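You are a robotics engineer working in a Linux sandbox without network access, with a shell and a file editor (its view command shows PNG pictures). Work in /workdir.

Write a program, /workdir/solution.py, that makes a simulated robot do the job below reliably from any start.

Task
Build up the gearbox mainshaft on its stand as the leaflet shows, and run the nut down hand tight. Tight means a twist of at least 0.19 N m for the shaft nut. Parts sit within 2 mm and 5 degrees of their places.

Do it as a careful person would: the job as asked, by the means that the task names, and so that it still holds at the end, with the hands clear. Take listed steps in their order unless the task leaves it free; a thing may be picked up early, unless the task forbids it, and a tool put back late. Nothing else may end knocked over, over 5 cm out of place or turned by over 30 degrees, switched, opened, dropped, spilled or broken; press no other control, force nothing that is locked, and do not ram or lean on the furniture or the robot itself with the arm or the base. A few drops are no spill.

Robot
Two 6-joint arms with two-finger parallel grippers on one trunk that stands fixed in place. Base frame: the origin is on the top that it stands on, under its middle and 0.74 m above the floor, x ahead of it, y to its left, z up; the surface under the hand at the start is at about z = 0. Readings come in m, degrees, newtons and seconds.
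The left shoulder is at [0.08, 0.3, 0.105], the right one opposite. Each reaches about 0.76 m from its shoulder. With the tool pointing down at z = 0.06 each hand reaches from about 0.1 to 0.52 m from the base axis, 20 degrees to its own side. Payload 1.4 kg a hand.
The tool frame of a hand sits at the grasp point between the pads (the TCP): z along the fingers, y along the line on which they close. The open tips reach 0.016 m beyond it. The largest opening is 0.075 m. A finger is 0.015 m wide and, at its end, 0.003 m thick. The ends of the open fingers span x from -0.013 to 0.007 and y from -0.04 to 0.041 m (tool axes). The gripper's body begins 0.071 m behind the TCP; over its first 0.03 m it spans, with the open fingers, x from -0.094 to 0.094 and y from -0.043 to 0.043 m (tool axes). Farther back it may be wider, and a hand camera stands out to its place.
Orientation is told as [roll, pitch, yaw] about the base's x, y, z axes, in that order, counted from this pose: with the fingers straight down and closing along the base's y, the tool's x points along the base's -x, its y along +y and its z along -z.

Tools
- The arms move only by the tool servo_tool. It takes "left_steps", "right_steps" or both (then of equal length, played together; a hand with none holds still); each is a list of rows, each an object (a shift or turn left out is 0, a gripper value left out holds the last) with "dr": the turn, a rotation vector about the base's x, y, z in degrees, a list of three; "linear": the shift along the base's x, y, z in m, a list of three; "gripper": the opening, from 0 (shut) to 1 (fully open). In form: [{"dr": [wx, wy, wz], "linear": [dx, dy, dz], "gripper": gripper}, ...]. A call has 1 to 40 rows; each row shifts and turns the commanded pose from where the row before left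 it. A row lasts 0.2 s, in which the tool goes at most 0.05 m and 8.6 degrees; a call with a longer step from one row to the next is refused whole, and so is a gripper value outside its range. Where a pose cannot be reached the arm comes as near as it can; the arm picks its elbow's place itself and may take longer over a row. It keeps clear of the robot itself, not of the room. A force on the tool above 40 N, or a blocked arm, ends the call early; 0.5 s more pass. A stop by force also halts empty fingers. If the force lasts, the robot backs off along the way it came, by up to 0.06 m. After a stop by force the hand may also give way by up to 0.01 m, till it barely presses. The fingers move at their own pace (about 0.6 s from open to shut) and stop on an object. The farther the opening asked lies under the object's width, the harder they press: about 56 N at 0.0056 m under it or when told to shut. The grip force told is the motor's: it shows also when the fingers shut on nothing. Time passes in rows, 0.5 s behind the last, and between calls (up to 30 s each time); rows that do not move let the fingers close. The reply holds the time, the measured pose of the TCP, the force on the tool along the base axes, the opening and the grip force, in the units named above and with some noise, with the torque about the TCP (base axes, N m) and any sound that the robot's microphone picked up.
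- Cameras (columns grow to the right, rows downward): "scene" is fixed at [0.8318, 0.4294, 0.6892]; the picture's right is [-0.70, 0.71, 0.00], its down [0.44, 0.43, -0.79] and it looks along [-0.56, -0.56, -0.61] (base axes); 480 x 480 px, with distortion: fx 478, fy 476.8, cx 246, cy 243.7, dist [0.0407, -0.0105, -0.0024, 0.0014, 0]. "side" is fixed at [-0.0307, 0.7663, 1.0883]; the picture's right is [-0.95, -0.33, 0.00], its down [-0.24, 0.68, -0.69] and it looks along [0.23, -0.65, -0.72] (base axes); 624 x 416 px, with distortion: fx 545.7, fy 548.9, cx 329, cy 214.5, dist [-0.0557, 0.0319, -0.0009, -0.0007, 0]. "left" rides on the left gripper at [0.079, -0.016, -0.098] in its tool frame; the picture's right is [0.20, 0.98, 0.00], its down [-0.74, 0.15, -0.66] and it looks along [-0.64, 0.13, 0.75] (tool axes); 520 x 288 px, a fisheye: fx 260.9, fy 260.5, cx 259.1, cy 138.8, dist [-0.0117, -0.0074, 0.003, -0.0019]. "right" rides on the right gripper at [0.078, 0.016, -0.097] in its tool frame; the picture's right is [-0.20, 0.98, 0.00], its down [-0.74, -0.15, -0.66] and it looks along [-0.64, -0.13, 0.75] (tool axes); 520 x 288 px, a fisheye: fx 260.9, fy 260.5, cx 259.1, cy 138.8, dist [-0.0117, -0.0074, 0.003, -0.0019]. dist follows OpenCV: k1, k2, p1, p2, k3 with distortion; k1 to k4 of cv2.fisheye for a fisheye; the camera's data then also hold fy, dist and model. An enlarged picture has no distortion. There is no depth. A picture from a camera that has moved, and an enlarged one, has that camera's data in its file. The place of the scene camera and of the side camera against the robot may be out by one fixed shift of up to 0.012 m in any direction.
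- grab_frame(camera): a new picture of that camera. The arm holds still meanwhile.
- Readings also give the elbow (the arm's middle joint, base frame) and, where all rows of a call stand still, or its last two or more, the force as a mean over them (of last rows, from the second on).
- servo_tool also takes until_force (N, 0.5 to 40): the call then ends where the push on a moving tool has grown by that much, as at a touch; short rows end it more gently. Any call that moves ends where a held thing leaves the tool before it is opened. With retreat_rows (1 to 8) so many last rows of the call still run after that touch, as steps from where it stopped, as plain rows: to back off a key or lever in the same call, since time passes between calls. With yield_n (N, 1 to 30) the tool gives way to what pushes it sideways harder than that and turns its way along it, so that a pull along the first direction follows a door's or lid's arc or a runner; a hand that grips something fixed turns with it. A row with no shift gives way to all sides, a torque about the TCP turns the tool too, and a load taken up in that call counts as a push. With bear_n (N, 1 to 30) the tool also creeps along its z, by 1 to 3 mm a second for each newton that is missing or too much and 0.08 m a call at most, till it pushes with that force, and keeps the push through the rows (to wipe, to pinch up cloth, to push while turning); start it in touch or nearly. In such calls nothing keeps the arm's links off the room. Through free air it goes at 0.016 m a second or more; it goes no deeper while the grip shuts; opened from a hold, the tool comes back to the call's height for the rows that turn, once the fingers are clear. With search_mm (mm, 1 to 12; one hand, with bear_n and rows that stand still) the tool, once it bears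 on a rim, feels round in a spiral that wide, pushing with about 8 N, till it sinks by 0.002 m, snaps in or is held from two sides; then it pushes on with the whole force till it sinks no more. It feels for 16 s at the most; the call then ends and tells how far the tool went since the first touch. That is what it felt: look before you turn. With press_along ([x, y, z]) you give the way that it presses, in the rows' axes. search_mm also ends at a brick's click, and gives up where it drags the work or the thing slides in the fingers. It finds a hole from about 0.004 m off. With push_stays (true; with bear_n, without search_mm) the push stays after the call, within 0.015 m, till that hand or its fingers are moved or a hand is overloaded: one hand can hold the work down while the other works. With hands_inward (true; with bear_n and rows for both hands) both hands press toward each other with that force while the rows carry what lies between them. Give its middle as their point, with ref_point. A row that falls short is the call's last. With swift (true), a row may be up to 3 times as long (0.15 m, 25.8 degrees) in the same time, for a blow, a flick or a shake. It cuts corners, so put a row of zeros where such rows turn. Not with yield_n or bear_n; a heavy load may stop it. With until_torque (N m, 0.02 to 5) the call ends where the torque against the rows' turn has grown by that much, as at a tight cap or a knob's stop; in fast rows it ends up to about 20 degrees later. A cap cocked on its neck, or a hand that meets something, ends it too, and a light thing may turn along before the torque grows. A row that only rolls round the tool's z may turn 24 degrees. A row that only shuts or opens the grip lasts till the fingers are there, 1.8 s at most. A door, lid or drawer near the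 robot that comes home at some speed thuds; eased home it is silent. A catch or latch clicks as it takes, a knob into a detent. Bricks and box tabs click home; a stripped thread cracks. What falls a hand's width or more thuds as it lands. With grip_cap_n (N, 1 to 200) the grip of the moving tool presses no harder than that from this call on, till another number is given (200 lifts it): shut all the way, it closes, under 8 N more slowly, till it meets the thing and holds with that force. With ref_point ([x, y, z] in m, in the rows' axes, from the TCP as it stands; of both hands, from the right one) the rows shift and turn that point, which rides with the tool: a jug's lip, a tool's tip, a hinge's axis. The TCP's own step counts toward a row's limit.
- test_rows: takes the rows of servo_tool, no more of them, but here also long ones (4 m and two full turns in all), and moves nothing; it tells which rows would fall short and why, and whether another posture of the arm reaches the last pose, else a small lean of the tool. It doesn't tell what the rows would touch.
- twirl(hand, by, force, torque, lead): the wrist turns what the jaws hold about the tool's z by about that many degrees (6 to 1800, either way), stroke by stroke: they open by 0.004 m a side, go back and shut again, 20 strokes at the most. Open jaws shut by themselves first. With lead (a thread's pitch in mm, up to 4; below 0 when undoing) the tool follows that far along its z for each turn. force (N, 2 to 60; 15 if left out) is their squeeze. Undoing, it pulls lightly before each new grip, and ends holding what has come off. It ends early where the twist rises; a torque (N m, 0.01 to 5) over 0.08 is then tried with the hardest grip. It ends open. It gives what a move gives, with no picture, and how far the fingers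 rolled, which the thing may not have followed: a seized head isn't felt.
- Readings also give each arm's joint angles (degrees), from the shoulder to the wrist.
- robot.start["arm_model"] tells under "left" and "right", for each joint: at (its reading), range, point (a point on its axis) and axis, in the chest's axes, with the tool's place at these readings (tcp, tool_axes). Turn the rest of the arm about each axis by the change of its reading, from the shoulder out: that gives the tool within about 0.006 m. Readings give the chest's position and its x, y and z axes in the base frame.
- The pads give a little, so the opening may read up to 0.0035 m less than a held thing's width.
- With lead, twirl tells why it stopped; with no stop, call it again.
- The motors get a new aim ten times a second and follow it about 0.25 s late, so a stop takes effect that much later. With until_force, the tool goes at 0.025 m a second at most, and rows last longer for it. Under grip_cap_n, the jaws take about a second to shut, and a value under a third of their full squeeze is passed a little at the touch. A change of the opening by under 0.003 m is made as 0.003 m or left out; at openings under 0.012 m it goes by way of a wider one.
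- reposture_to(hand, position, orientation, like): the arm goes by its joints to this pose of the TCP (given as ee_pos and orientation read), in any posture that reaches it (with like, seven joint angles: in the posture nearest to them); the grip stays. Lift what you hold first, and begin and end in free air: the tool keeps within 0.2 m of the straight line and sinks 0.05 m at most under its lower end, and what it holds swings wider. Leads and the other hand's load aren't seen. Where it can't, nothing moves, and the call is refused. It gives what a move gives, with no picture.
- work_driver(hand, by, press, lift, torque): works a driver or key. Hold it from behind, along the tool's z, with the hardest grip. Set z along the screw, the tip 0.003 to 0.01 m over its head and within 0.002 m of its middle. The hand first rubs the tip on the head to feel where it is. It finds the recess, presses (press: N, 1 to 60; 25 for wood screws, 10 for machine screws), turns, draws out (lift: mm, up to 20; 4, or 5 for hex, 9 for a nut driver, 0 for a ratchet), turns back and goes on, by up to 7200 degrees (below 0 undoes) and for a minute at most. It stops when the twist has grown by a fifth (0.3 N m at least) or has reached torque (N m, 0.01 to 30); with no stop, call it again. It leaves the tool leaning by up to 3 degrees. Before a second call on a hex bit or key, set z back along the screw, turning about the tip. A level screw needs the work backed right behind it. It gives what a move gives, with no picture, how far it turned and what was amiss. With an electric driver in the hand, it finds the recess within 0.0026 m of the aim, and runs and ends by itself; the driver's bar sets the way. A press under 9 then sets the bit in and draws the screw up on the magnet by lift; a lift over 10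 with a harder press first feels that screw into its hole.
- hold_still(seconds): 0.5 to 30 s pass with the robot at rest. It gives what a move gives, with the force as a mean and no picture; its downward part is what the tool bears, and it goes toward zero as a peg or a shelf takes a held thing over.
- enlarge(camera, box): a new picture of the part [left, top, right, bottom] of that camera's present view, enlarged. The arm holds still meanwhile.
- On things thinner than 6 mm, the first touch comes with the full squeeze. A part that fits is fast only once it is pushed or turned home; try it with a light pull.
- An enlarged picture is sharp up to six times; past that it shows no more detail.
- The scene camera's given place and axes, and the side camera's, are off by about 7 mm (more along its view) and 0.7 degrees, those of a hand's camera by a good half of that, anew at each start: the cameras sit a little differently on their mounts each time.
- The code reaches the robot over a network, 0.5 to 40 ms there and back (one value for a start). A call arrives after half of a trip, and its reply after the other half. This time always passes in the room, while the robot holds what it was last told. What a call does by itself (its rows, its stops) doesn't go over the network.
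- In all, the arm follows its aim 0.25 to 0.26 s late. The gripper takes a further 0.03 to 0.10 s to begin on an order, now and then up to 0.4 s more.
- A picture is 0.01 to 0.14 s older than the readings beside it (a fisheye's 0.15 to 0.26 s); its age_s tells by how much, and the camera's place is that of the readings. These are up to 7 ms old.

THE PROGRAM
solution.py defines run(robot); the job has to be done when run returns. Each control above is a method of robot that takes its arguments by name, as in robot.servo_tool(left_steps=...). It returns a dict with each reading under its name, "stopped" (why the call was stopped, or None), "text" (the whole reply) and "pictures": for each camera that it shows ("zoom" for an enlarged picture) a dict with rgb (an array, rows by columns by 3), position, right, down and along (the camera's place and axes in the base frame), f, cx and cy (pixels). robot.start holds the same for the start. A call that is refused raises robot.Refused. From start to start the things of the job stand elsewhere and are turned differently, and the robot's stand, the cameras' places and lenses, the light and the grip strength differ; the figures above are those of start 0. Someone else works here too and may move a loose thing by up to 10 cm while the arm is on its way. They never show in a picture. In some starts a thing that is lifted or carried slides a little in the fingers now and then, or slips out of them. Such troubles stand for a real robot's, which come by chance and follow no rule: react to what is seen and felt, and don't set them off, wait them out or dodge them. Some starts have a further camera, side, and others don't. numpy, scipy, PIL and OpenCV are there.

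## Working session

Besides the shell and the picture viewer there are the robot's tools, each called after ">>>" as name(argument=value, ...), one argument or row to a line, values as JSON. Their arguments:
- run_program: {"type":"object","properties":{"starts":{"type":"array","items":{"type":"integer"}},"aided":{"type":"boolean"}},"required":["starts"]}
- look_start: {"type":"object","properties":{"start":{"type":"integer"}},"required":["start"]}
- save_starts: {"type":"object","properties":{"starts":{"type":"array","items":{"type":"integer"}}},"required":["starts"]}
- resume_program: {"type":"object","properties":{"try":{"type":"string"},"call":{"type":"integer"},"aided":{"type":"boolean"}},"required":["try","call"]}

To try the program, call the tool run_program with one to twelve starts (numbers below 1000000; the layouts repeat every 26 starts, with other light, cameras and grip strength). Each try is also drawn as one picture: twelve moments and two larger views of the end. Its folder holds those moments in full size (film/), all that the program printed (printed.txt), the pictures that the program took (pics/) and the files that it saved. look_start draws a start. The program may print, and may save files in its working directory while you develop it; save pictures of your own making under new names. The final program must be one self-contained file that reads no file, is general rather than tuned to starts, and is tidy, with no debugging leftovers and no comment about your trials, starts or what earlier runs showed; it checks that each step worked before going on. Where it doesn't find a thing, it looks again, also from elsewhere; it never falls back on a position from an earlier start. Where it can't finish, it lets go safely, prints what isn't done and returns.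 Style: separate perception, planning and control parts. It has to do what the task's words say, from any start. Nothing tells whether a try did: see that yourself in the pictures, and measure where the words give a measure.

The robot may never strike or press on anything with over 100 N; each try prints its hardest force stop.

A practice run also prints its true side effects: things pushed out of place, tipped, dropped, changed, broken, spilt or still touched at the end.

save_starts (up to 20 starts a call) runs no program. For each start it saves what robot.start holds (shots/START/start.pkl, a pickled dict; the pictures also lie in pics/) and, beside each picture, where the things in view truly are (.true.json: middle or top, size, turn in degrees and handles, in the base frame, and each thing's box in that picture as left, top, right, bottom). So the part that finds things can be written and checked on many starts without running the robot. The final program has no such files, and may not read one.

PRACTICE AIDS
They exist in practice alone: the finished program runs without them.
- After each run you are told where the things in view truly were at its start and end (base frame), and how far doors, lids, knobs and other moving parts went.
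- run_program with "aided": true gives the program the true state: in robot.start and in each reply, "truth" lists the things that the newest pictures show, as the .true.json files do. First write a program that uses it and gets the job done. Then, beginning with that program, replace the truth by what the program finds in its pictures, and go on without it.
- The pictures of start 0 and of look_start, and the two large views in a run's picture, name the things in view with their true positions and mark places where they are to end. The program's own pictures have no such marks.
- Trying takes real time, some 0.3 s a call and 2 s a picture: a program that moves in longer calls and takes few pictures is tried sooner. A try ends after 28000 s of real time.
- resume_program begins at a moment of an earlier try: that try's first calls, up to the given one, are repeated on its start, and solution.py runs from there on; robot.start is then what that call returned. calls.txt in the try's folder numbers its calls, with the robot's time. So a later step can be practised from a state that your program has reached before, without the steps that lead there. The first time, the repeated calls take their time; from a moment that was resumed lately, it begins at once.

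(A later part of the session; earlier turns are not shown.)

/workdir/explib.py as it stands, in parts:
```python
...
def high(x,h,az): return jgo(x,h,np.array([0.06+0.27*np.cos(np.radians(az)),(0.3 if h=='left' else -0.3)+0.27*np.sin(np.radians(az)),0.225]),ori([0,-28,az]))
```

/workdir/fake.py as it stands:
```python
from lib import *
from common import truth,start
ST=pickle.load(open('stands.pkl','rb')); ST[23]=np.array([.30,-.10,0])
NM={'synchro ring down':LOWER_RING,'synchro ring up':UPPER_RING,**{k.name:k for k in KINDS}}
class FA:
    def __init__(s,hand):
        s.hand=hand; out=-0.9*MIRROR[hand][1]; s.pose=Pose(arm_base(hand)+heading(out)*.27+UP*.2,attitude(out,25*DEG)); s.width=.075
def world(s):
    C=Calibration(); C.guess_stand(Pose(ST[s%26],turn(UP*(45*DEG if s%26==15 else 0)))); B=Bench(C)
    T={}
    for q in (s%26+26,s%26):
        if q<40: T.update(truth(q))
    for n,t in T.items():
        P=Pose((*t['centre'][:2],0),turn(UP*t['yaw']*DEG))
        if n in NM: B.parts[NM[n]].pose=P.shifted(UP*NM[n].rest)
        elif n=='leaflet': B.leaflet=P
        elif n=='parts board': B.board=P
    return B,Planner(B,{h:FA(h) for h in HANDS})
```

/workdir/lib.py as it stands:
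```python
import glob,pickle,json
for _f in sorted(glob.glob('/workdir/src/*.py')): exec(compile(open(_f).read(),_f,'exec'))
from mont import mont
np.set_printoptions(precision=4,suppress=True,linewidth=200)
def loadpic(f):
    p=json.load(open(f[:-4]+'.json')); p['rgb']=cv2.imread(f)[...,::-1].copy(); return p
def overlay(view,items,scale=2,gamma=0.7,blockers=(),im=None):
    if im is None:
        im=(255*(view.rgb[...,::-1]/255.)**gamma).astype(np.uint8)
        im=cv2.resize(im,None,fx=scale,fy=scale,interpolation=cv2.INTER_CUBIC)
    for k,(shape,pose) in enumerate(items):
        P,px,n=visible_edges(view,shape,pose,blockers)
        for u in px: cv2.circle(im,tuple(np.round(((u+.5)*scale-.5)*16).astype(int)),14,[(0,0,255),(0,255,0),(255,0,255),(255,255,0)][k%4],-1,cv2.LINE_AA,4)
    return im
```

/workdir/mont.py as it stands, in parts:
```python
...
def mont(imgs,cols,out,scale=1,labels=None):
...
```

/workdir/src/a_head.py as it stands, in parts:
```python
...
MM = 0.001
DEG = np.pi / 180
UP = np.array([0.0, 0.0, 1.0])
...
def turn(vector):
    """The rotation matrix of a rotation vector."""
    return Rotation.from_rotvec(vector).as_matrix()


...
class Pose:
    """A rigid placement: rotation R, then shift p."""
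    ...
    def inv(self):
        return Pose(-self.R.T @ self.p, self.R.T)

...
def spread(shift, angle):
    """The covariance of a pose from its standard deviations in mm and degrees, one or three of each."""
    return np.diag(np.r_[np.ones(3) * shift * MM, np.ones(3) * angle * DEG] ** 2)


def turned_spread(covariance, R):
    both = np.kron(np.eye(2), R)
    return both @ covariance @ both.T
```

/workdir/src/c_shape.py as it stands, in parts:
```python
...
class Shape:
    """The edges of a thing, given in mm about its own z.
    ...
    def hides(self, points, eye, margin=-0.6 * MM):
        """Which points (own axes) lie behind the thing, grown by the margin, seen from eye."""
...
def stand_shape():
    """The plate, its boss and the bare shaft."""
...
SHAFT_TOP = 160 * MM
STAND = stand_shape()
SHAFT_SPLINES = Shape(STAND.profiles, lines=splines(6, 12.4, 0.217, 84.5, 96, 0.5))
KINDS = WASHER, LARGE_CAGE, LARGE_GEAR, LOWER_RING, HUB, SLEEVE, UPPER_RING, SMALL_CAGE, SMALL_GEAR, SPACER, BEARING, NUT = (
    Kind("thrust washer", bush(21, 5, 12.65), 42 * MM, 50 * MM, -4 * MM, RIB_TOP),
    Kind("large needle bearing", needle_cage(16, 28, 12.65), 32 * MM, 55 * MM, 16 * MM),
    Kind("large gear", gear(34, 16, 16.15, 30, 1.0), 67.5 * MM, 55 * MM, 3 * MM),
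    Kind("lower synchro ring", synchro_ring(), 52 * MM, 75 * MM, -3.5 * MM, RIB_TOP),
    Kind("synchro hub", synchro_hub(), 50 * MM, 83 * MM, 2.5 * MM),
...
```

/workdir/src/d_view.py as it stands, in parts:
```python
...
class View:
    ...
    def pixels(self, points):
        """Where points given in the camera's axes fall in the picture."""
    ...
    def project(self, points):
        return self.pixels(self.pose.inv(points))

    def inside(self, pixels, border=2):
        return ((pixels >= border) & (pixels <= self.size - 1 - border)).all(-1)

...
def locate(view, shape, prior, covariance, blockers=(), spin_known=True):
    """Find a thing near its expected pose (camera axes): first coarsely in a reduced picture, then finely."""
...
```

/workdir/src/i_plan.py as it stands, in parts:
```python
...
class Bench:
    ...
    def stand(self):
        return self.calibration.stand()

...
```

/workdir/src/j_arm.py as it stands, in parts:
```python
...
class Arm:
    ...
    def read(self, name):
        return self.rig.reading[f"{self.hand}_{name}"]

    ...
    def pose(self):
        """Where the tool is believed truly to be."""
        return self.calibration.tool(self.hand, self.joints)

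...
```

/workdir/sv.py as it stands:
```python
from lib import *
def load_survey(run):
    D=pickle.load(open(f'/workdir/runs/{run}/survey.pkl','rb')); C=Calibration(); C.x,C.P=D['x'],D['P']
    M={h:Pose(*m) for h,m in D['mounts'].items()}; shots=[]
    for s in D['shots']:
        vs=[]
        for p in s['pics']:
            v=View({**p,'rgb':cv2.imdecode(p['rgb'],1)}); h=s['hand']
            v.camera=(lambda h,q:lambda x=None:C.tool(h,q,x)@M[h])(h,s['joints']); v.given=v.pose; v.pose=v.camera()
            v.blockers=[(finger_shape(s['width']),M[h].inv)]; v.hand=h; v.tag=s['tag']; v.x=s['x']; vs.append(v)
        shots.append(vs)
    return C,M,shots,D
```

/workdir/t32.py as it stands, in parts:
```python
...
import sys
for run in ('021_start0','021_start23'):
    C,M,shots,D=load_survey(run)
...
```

View /workdir/v/o_021_start0.png

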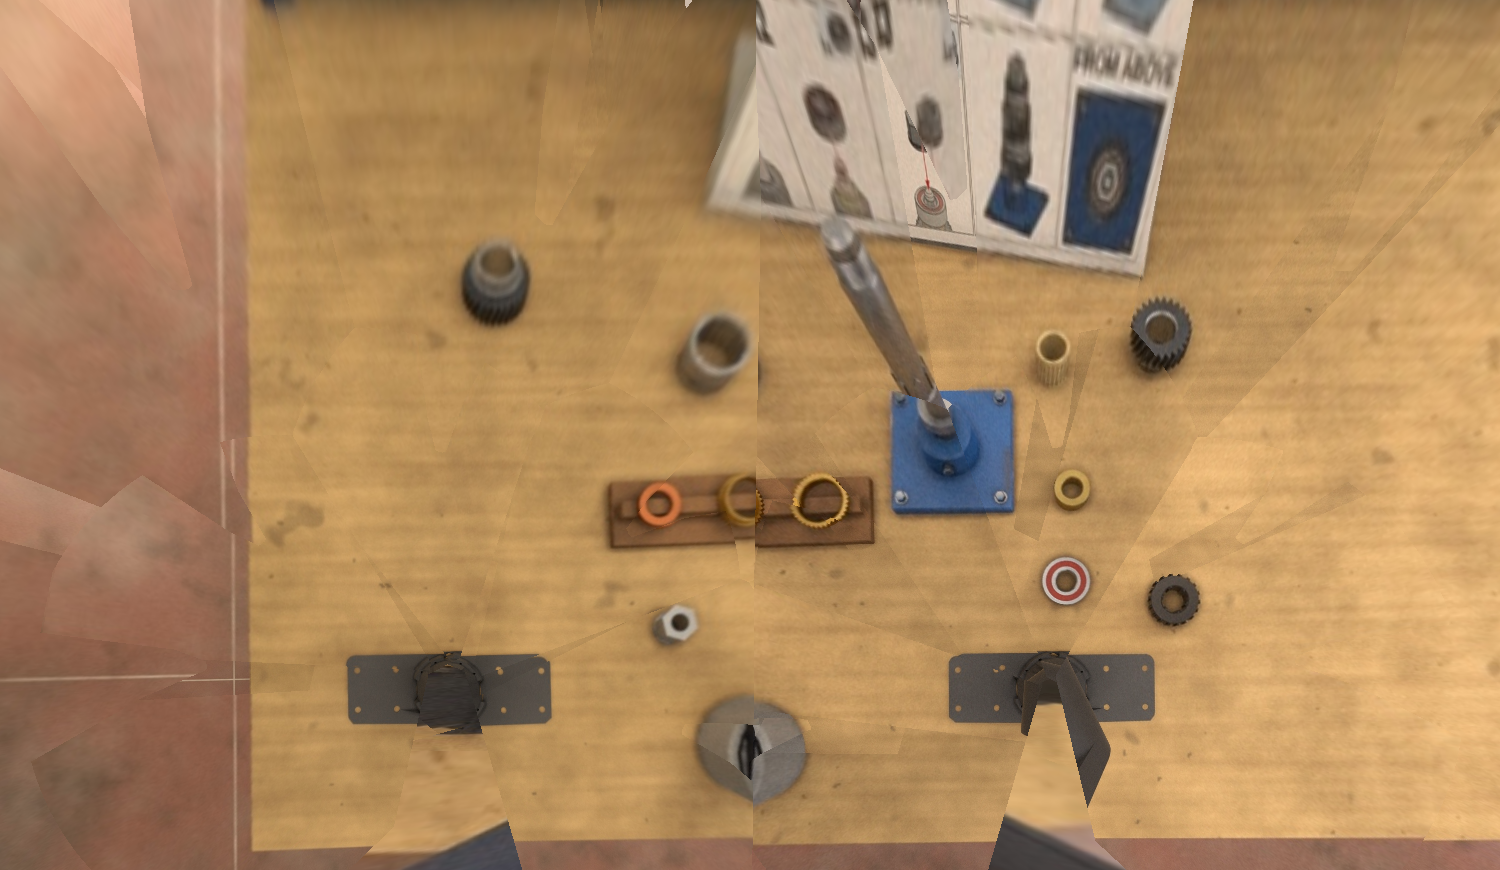

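View /workdir/v/a.png

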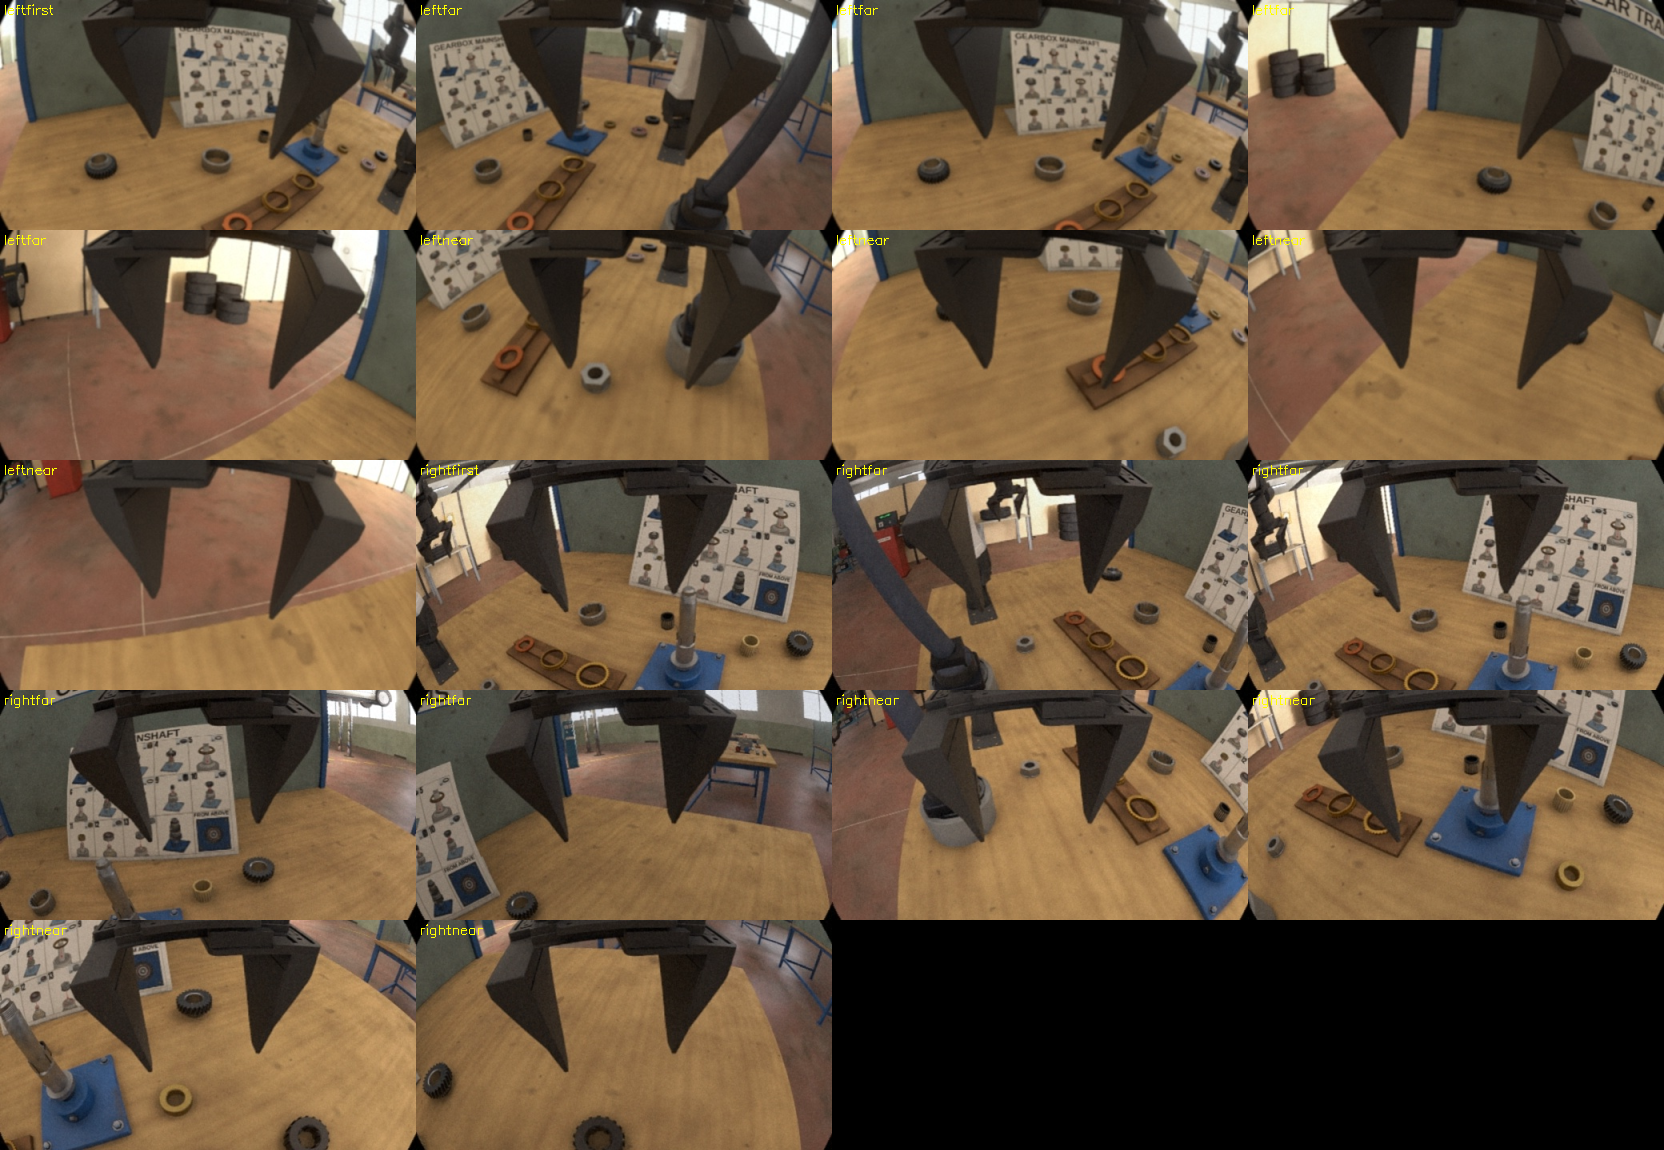

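```bash
cd /workdir && cat > src/f_find.py <<'E'
# ======================================================================================
# Perception: finding things whose places are unknown
# ======================================================================================
def covered(view, points, blockers=(), margin=3 * MM):
    """Which points (base frame) are outside the picture or behind the fingers or the blockers."""
    camera = view.camera()
    local = camera.inv(points.reshape(-1, 3))
    hidden = ~view.inside(view.pixels(local)) | (local[:, 2] < 0.4 * np.linalg.norm(local, axis=1))
    for shape, place in view.blockers + [(shape, camera.inv @ pose) for shape, pose in blockers]:
        rest = np.flatnonzero(~hidden)
        hidden[rest] = shape.hides(place.inv(local[rest]), place.inv.p, margin)
    return hidden.reshape(points.shape[:-1])


def top_view(view, height, cell, blockers=(), reach=0.6):
    """The picture laid onto a level plane: the cells' colours, their places, and which of them are seen."""
    camera = view.camera()

    def grid(low, high, step):
        x, y = np.meshgrid(np.arange(low[0], high[0], step), np.arange(low[1], high[1], step), indexing="ij")
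        return np.stack([x, y, np.full(x.shape, height)], -1)

    coarse = grid((-0.06, -0.75), (0.78, 0.75), 6 * MM)
    seen = ~covered(view, coarse, blockers) & (np.linalg.norm(coarse - camera.p, axis=-1) < reach)
    if not seen.any():
        return np.zeros((1, 1, 3), np.float32), coarse[:1, :1], seen[:1, :1]
    places = grid(coarse[seen].min(0), coarse[seen].max(0) + cell, cell)
    index = np.round((places - coarse[0, 0]) / (6 * MM)).astype(int)
    seen = seen[index[..., 0].clip(0, seen.shape[0] - 1), index[..., 1].clip(0, seen.shape[1] - 1)]
    return cv2.remap(view.rgb, view.pixels(camera.inv(places)).astype(np.float32), None, cv2.INTER_LINEAR).astype(np.float32), places, seen


def peaks(scores, apart, least):
    """The cells that are highest within so many cells, best first."""
    found = np.argwhere((scores >= cv2.dilate(scores, np.ones((2 * apart + 1,) * 2, np.uint8))) & (scores > least))
    return [tuple(cell) for cell in found[np.argsort(-scores[tuple(found.T)])]]


def round_spots(view, blockers=(), height=0.018, cell=1.5 * MM):
    """Where the picture shows level circles round one middle, as a part's top does: (roundness, place at this height)."""
    colours, places, seen = top_view(view, height, cell, blockers)
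    r, g, b = cv2.split(cv2.GaussianBlur(np.log(colours + 12), (0, 0), 0.9))
    dx, dy = (cv2.Scharr(cv2.merge([(r + g + b) / 3, r - b, r + b - 2 * g]), -1, *order, scale=1 / 32) for order in ((1, 0), (0, 1)))
    scale = seen / ((dx * dx + dy * dy).sum(2) + 0.025 ** 2)
    field = [((dx * dx - dy * dy).sum(2) * scale).astype(np.float32), (2 * (dx * dy).sum(2) * scale).astype(np.float32)]
    y, x = np.mgrid[-26:27, -26:27] * cell
    radii, rings = np.arange(9, 36, 1.5) * MM, []
    for radius in radii:
        ring = np.exp(-0.5 * ((np.hypot(x, y) - radius) / (0.6 * cell)) ** 2)
        kernels = [(wave(2 * np.arctan2(y, x)) * ring / ring.sum()).astype(np.float32) for wave in (np.cos, np.sin)]
        rings.append(sum(cv2.filter2D(f, -1, kernel, borderType=cv2.BORDER_CONSTANT) for f, kernel in zip(field, kernels)))
    scores = np.max([rings[k] + np.max(rings[k + 2:k + 13], 0) for k in range(13)], 0) / 2
    return [(scores[cell], places[cell]) for cell in peaks(scores, 16, 0.2)]
E
cat > t33.py <<'E'
from sv import *
import time
NM={k.name:k for k in KINDS}
for run in ('021_start0','021_start23'):
    C,M,shots,D=load_survey(run); ims=[]
    for vs in shots:
        v=vs[0]; t=time.time(); sp=round_spots(v,[(STAND,C.stand())]); dt=time.time()-t
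        im=np.ascontiguousarray(v.rgb[::-1,::-1,::-1])
        for s,p in sp:
            u=(v.size-1-v.project(p)).astype(int); cv2.circle(im,tuple(u),2,(0,0,255),-1); cv2.putText(im,'%d'%(s*100),tuple(u+(8,-8)),0,.45,(0,255,0) if s>.35 else (0,255,255),1)
        ims.append(im)
    print(dt); mont(ims[1:9]+ims[10:],4,f'v/a_{run}.png',.9)
E
python3 t33.py
```

```text
0.2875089645385742
0.27692198753356934
```

View /workdir/v/a_021_start0.png

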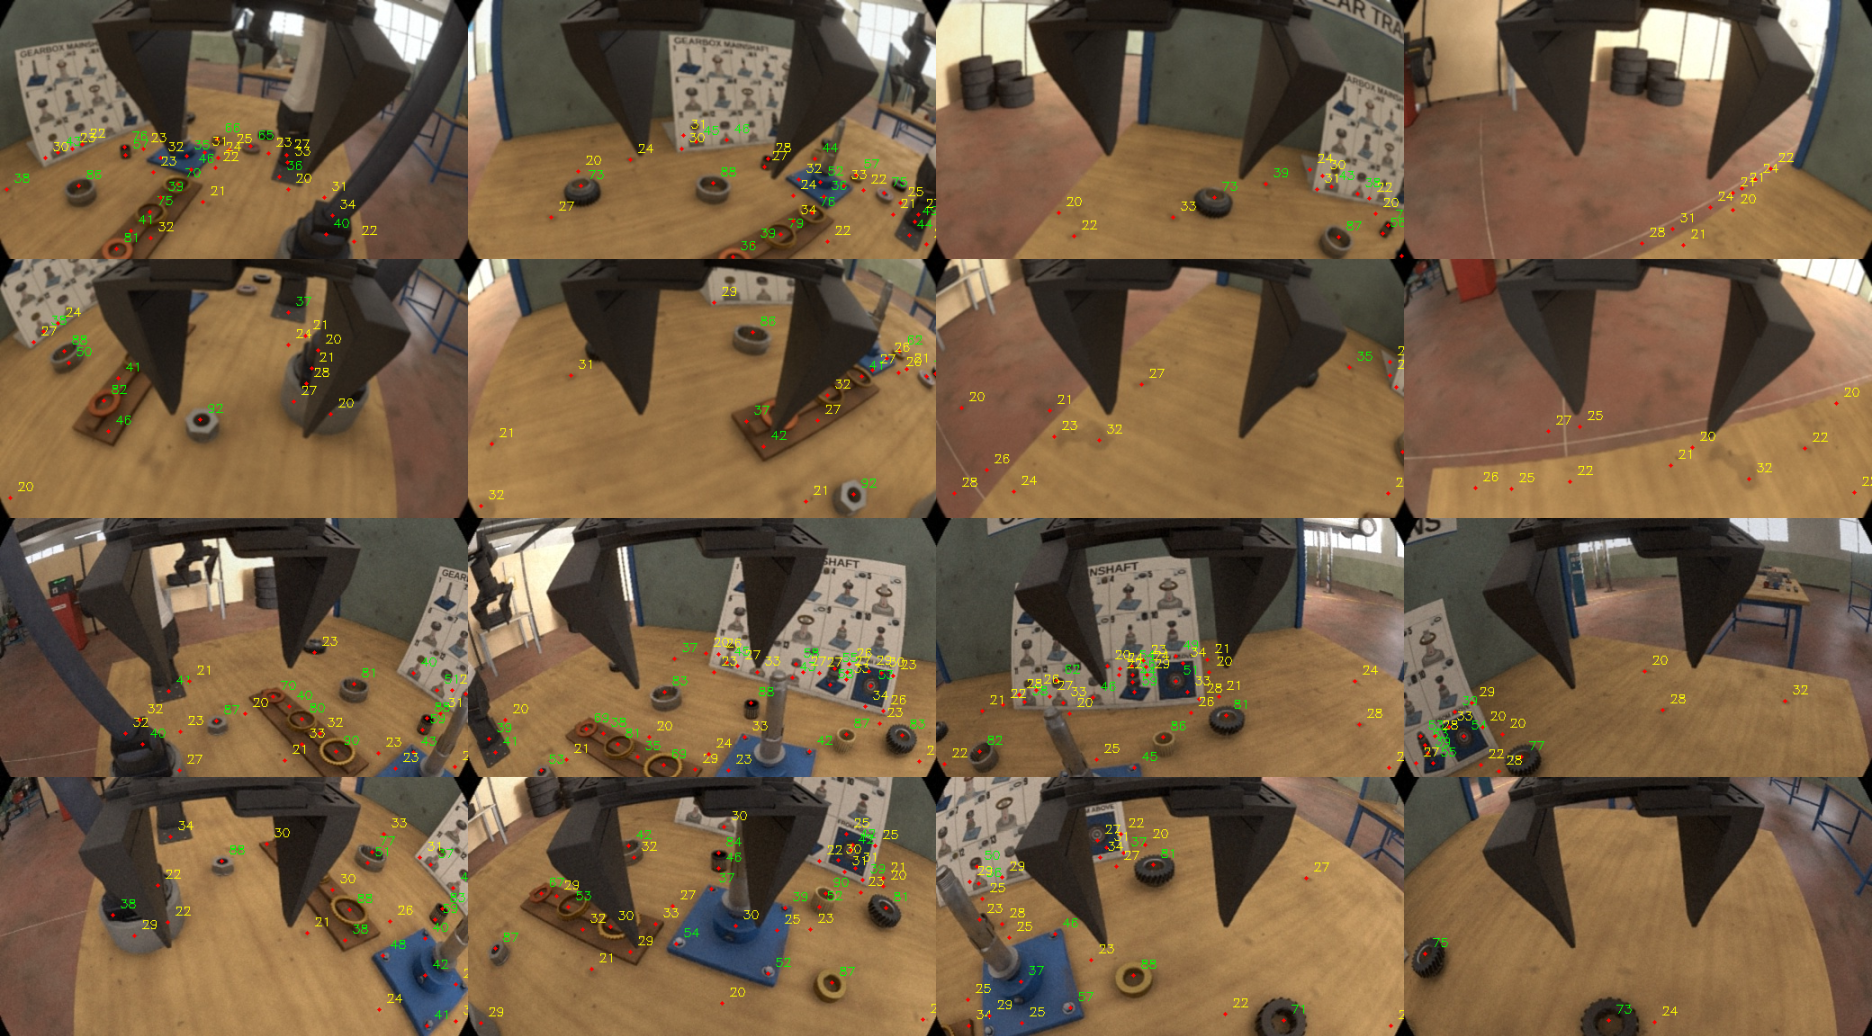

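```bash
cd /workdir && python3 - <<'E'
import re
s=open('src/f_find.py').read()
s=s.replace("for cell in peaks(scores, 16, 0.2)]","for cell in peaks(scores, 22, 0.55)]")
s+='''

def blue_spots(view, cell=5 * MM):
    """Where the picture shows a blue patch of the size of the stand's plate, likeliest first."""
    colours, places, seen = top_view(view, 0.01, cell, reach=0.85)
    blue = (colours[..., 2] > 1.3 * colours[..., 0] + 4) & seen
    r = np.hypot(*np.mgrid[-22:23, -22:23]) * cell
    plate, around = ((r > low) & (r < high) for low, high in ((0.02, 0.06), (0.088, 0.108)))
    scores = cv2.filter2D(blue.astype(np.float32), -1, plate / plate.sum() - around / around.sum(), borderType=cv2.BORDER_CONSTANT)
    return [places[cell] * (1, 1, 0) for cell in peaks(scores, 14, 0.3)[:3]]


def paper_mask(view):
    """1 where the picture shows white paper, -1 where it does not, and 0 on the fingers."""
    colours, _, seen = top_view(view, 0, 8 * MM, reach=0.45)
    wood = np.median(colours[seen], 0)
    white = (cv2.GaussianBlur(view.rgb, (0, 0), 1) > wood * (0.75, 0.9, 1.55)).all(-1).astype(np.uint8)
    mask = cv2.morphologyEx(white, cv2.MORPH_CLOSE, np.ones((11, 11), np.uint8)) * np.float32(2) - 1
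    for shape, place in view.blockers:
        for corners in shape.hulls:
            cv2.fillConvexPoly(mask, cv2.convexHull(view.pixels(place(corners * MM)).astype(np.int32)), 0)
    return cv2.GaussianBlur(mask, (0, 0), 1.5)


def find_leaflet(views):
    """The pose of the leaflet's wedge that best explains where these pictures show paper, and the share that it explains."""
    def face(across, up):
        return [LEAFLET_FOOT + LEAFLET_SLOPE * u + (a, 0, 0) for a in across for u in up]

    wide, tall = np.linspace(-0.195, 0.195, 7), np.linspace(0.015, 0.29, 5)
    inner = face(wide, tall)
    outer = face((-0.225, 0.225), tall) + face(wide, [0.32]) + [LEAFLET_FOOT + (a, -0.015, 0) for a in wide]
    points, weights = np.array(inner + outer), np.r_[np.ones(len(inner)), -np.ones(len(outer))]
    pictures = [(view, view.camera().inv, paper_mask(view)) for view in views]

    def best(xs, ys, yaws):
        middles, found = np.array(list(itertools.product(xs, ys, [0.0]))), []
        for yaw in yaws:
            placed = middles[:, None] + points @ turn(UP * yaw).T
            votes = np.hstack([cv2.remap(mask, view.pixels(local(placed)).astype(np.float32), None, cv2.INTER_LINEAR) * weights
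                               for view, local, mask in pictures])
            k = votes.sum(1).argmax()
            found.append((votes[k].sum(), middles[k], yaw, votes[k].sum() / (abs(votes[k]).sum() + 20)))
        return max(found, key=lambda row: row[0])[1:]

    (x, y, _), yaw, _ = best(np.arange(0.36, 0.8, 0.02), np.arange(-0.5, 0.5, 0.02), np.arange(-160, -19, 5) * DEG)
    near = np.arange(-0.03, 0.031, 0.003)
    middle, yaw, share = best(x + near, y + near, yaw + np.arange(-7, 8) * DEG)
    return Pose(middle, turn(UP * yaw)), share


@dataclass
class Sighting:
    """A round thing on the bench: for each kind of part, the pose that it would have and how well it would match."""
    place: np.ndarray
    poses: dict
    matches: dict

    @property
    def clearness(self):
        second, best = sorted([0, *self.matches.values()])[-2:]
        return min(best - 0.4, best - second)


def identify(view, place, kinds, blockers=()):
    """Try each kind of part on the round spot at this place."""
    camera, sighting = view.camera(), Sighting(place, {}, {})
    way = place - camera.p
    blockers = view.blockers + [(shape, camera.inv @ pose) for shape, pose in blockers]
    doubt = spread(2.5, 0.8)
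    doubt[:3, :3] += np.outer(way, way) * 0.009 ** 2
    for kind in kinds:
        for rest in {0.0, kind.rest}:
            prior = Pose(place + way * (rest + kind.height - place[2]) / way[2] - UP * kind.height)
            fit = locate(view, kind.shape, camera.inv @ prior, turned_spread(doubt, camera.R.T), blockers, False)
            if fit.score >= sighting.matches.get(kind, 0):
                seen = camera @ fit.pose
                ray = seen.p - camera.p
                sighting.poses[kind], sighting.matches[kind] = Pose(camera.p + ray * (rest - camera.p[2]) / ray[2], turn(UP * seen.yaw)), fit.score
    return sighting
'''
open('src/f_find.py','w').write(s)
s=open('src/c_shape.py').read()
s=s.replace("STAND = stand_shape()\n","""STAND = stand_shape()
LEAFLET_FOOT, LEAFLET_SLOPE = np.array([0, -0.0965, 0]), np.array([0, 0.484, 0.875])
LEAFLET = Shape(hulls=[[(x, y, z) for x in (-210, 210) for y, z in ((-96.5, 0), (51, 267), (100, 0))]])
""")
open('src/c_shape.py','w').write(s)
E
cat > t34.py <<'E'
from sv import *
import time
NM={k.name:k for k in KINDS}
def kind_of(t): return (UPPER_RING if t['tilt']>90 else LOWER_RING) if t['name']=='synchro ring' else NM.get(t['name'])
from fake import world
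for run in ('021_start0','021_start23'):
    C,M,shots,D=load_survey(run); B,_=world(int(run[9:]))
    t=time.time(); vs=[shots[k][0] for k in (0,3,9,12)]; L,sh=find_leaflet(vs); print('leaflet',L.p,L.yaw/DEG,sh,B.leaflet.p,B.leaflet.yaw/DEG,time.time()-t)
    mont([((paper_mask(v)+1)*127).astype(np.uint8) for v in vs],2,'v/a.png')
    for vs in shots[:4]+shots[9:13]: print('blue',[p[:2].round(2) for p in blue_spots(vs[0])],C.stand().p)
    bl=[(STAND,C.stand()),(LEAFLET,L)]
    for vs in shots[1:9]+shots[10:]:
        for s,p in round_spots(vs[0],bl):
            v=vs[2]
            if not v.inside(v.project(p),50): continue
            t=time.time(); S=identify(v,p,KINDS,bl); true=min(B.parts.values(),key=lambda q:np.linalg.norm(q.pose.p[:2]-p[:2]))
            o=sorted(S.matches,key=lambda k:-S.matches[k])
            print('%.2f'%s,v.hand,'%.2f'%np.linalg.norm(p-v.pose.p),true.kind.name.ljust(22),((S.poses[true.kind].p-true.pose.p)/MM).round(0),'%.2f'%S.matches[true.kind],'|',*['%s %.2f'%(k.name,S.matches[k]) for k in o if k is not true.kind][:2],'%.1fs'%(time.time()-t))
E
python3 t34.py
```

```text
leaflet [ 0.623 -0.197  0.   ] -101.0 0.7969261346021618 [ 0.61  -0.203  0.   ] -100.0 0.9424679279327393
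blue [array([ 0.3 , -0.17])] [ 0.3027 -0.199   0.    ]
blue [array([ 0.3 , -0.17])] [ 0.3027 -0.199   0.    ]
blue [array([ 0.3 , -0.18])] [ 0.3027 -0.199   0.    ]
blue [] [ 0.3027 -0.199   0.    ]
blue [array([ 0.33, -0.2 ]), array([ 0.6 , -0.37])] [ 0.3027 -0.199   0.    ]
blue [] [ 0.3027 -0.199   0.    ]
blue [array([ 0.33, -0.2 ]), array([ 0.59, -0.37])] [ 0.3027 -0.199   0.    ]
blue [array([ 0.58, -0.36])] [ 0.3027 -0.199   0.    ]
0.71 left 0.42 upper synchro ring     [5. 9. 0.] 0.36 | thrust washer 0.46 lower synchro ring 0.32 1.7s
0.66 left 0.59 spacer                 [10. 16.  0.] 0.43 | large needle bearing 0.31 small needle bearing 0.28 1.5s
0.65 left 0.57 ball bearing           [10. 12.  0.] 0.57 | thrust washer 0.50 spacer 0.38 1.6s
0.88 left 0.42 selector sleeve        [ 0. 10.  0.] 0.45 | spacer 0.23 thrust washer 0.22 1.7s
0.74 left 0.40 large gear             [-3.  8.  0.] 0.40 | large needle bearing 0.32 thrust washer 0.31 1.6s
0.93 left 0.24 shaft nut              [ 4. -0.  0.] 0.61 | large needle bearing 0.20 spacer 0.20 1.7s
0.87 right 0.39 shaft nut              [-4. -0.  0.] 0.62 | spacer 0.22 large needle bearing 0.20 1.6s
0.80 right 0.38 lower synchro ring     [-4.  2.  0.] 0.41 | thrust washer 0.43 upper synchro ring 0.29 1.5s
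0.71 right 0.43 thrust washer          [  5.  21. -16.] 0.53 | ball bearing 0.30 small needle bearing 0.30 1.6s
0.88 right 0.41 small needle bearing   [-1.  0.  0.] 0.60 | large needle bearing 0.26 shaft nut 0.24 1.7s
0.83 right 0.46 selector sleeve        [-3. -2.  0.] 0.45 | thrust washer 0.24 spacer 0.24 1.5s
0.69 right 0.33 upper synchro ring     [ 0. -2.  0.] 0.49 | lower synchro ring 0.30 thrust washer 0.27 1.5s
0.86 right 0.36 large needle bearing   [ 1. -0.  0.] 0.52 | small needle bearing 0.35 spacer 0.27 1.7s
0.81 right 0.39 small gear             [ 3. -0.  0.] 0.46 | large needle bearing 0.30 small needle bearing 0.29 1.6s
0.88 right 0.22 spacer                 [ 2. -2.  0.] 0.56 | shaft nut 0.24 large needle bearing 0.23 2.0s
0.74 right 0.20 synchro hub            [ 1. -4.  0.] 0.38 | ball bearing 0.28 thrust washer 0.27 1.8s
leaflet [0.606 0.103 0.   ] -84.0 0.6040126351980379 [0.592 0.105 0.   ] -78.0 0.7667579650878906
blue [array([ 0.33, -0.01]), array([ 0.7 , -0.17])] [0.2997 0.0006 0.    ]
blue [array([ 0.31, -0.03]), array([ 0.69, -0.16])] [0.2997 0.0006 0.    ]
blue [array([ 0.33, -0.01])] [0.2997 0.0006 0.    ]
blue [array([ 0.72, -0.19])] [0.2997 0.0006 0.    ]
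blue [array([ 0.3 , -0.01]), array([ 0.59, -0.  ])] [0.2997 0.0006 0.    ]
blue [array([ 0.29, -0.  ]), array([0.29, 0.  ]), array([ 0.67, -0.02])] [0.2997 0.0006 0.    ]
blue [array([ 0.29, -0.01])] [0.2997 0.0006 0.    ]
blue [array([ 0.61, -0.03])] [0.2997 0.0006 0.    ]
0.90 left 0.36 small needle bearing   [  9. -41.   0.] 0.55 | large needle bearing 0.48 shaft nut 0.24 1.8s
0.85 left 0.42 large needle bearing   [  5. -54.   0.] 0.42 | spacer 0.27 small needle bearing 0.24 1.7s
0.86 left 0.38 large gear             [ 26. -20.   0.] 0.28 | spacer 0.34 thrust washer 0.28 1.7s
0.77 left 0.22 selector sleeve        [ -6. -27.  -0.] 0.43 | thrust washer 0.14 ball bearing 0.12 1.9s
0.90 left 0.21 lower synchro ring     [  8. -10.   0.] 0.54 | thrust washer 0.31 upper synchro ring 0.28 1.8s
0.89 left 0.22 upper synchro ring     [ 10. -12.   0.] 0.53 | lower synchro ring 0.34 thrust washer 0.28 1.8s
0.89 left 0.25 shaft nut              [14. 10.  0.] 0.58 | spacer 0.25 small needle bearing 0.18 1.8s
0.79 left 0.20 thrust washer          [ 15.  11. -16.] 0.55 | ball bearing 0.27 synchro hub 0.23 1.8s
0.91 right 0.37 small needle bearing   [-0.  6.  0.] 0.59 | large needle bearing 0.27 spacer 0.21 1.9s
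0.82 right 0.42 selector sleeve        [-4.  4.  0.] 0.49 | shaft nut 0.23 large needle bearing 0.22 2.1s
0.66 right 0.50 upper synchro ring     [-3.  9.  0.] 0.40 | thrust washer 0.43 lower synchro ring 0.35 1.6s
0.95 right 0.37 ball bearing           [3. 1. 0.] 0.69 | thrust washer 0.48 small needle bearing 0.46 1.7s
0.81 right 0.39 synchro hub            [0. 1. 0.] 0.37 | thrust washer 0.28 ball bearing 0.27 1.7s
0.81 right 0.31 spacer                 [ 2. -4.  0.] 0.59 | shaft nut 0.27 thrust washer 0.20 1.8s
0.80 right 0.25 large needle bearing   [-0.  5.  0.] 0.51 | spacer 0.34 small needle bearing 0.29 1.9s
0.74 right 0.25 small gear             [2. 0. 0.] 0.60 | small needle bearing 0.28 large needle bearing 0.25 1.9s
0.82 right 0.26 spacer                 [-0. -3.  0.] 0.67 | shaft nut 0.28 large needle bearing 0.26 1.9s
```

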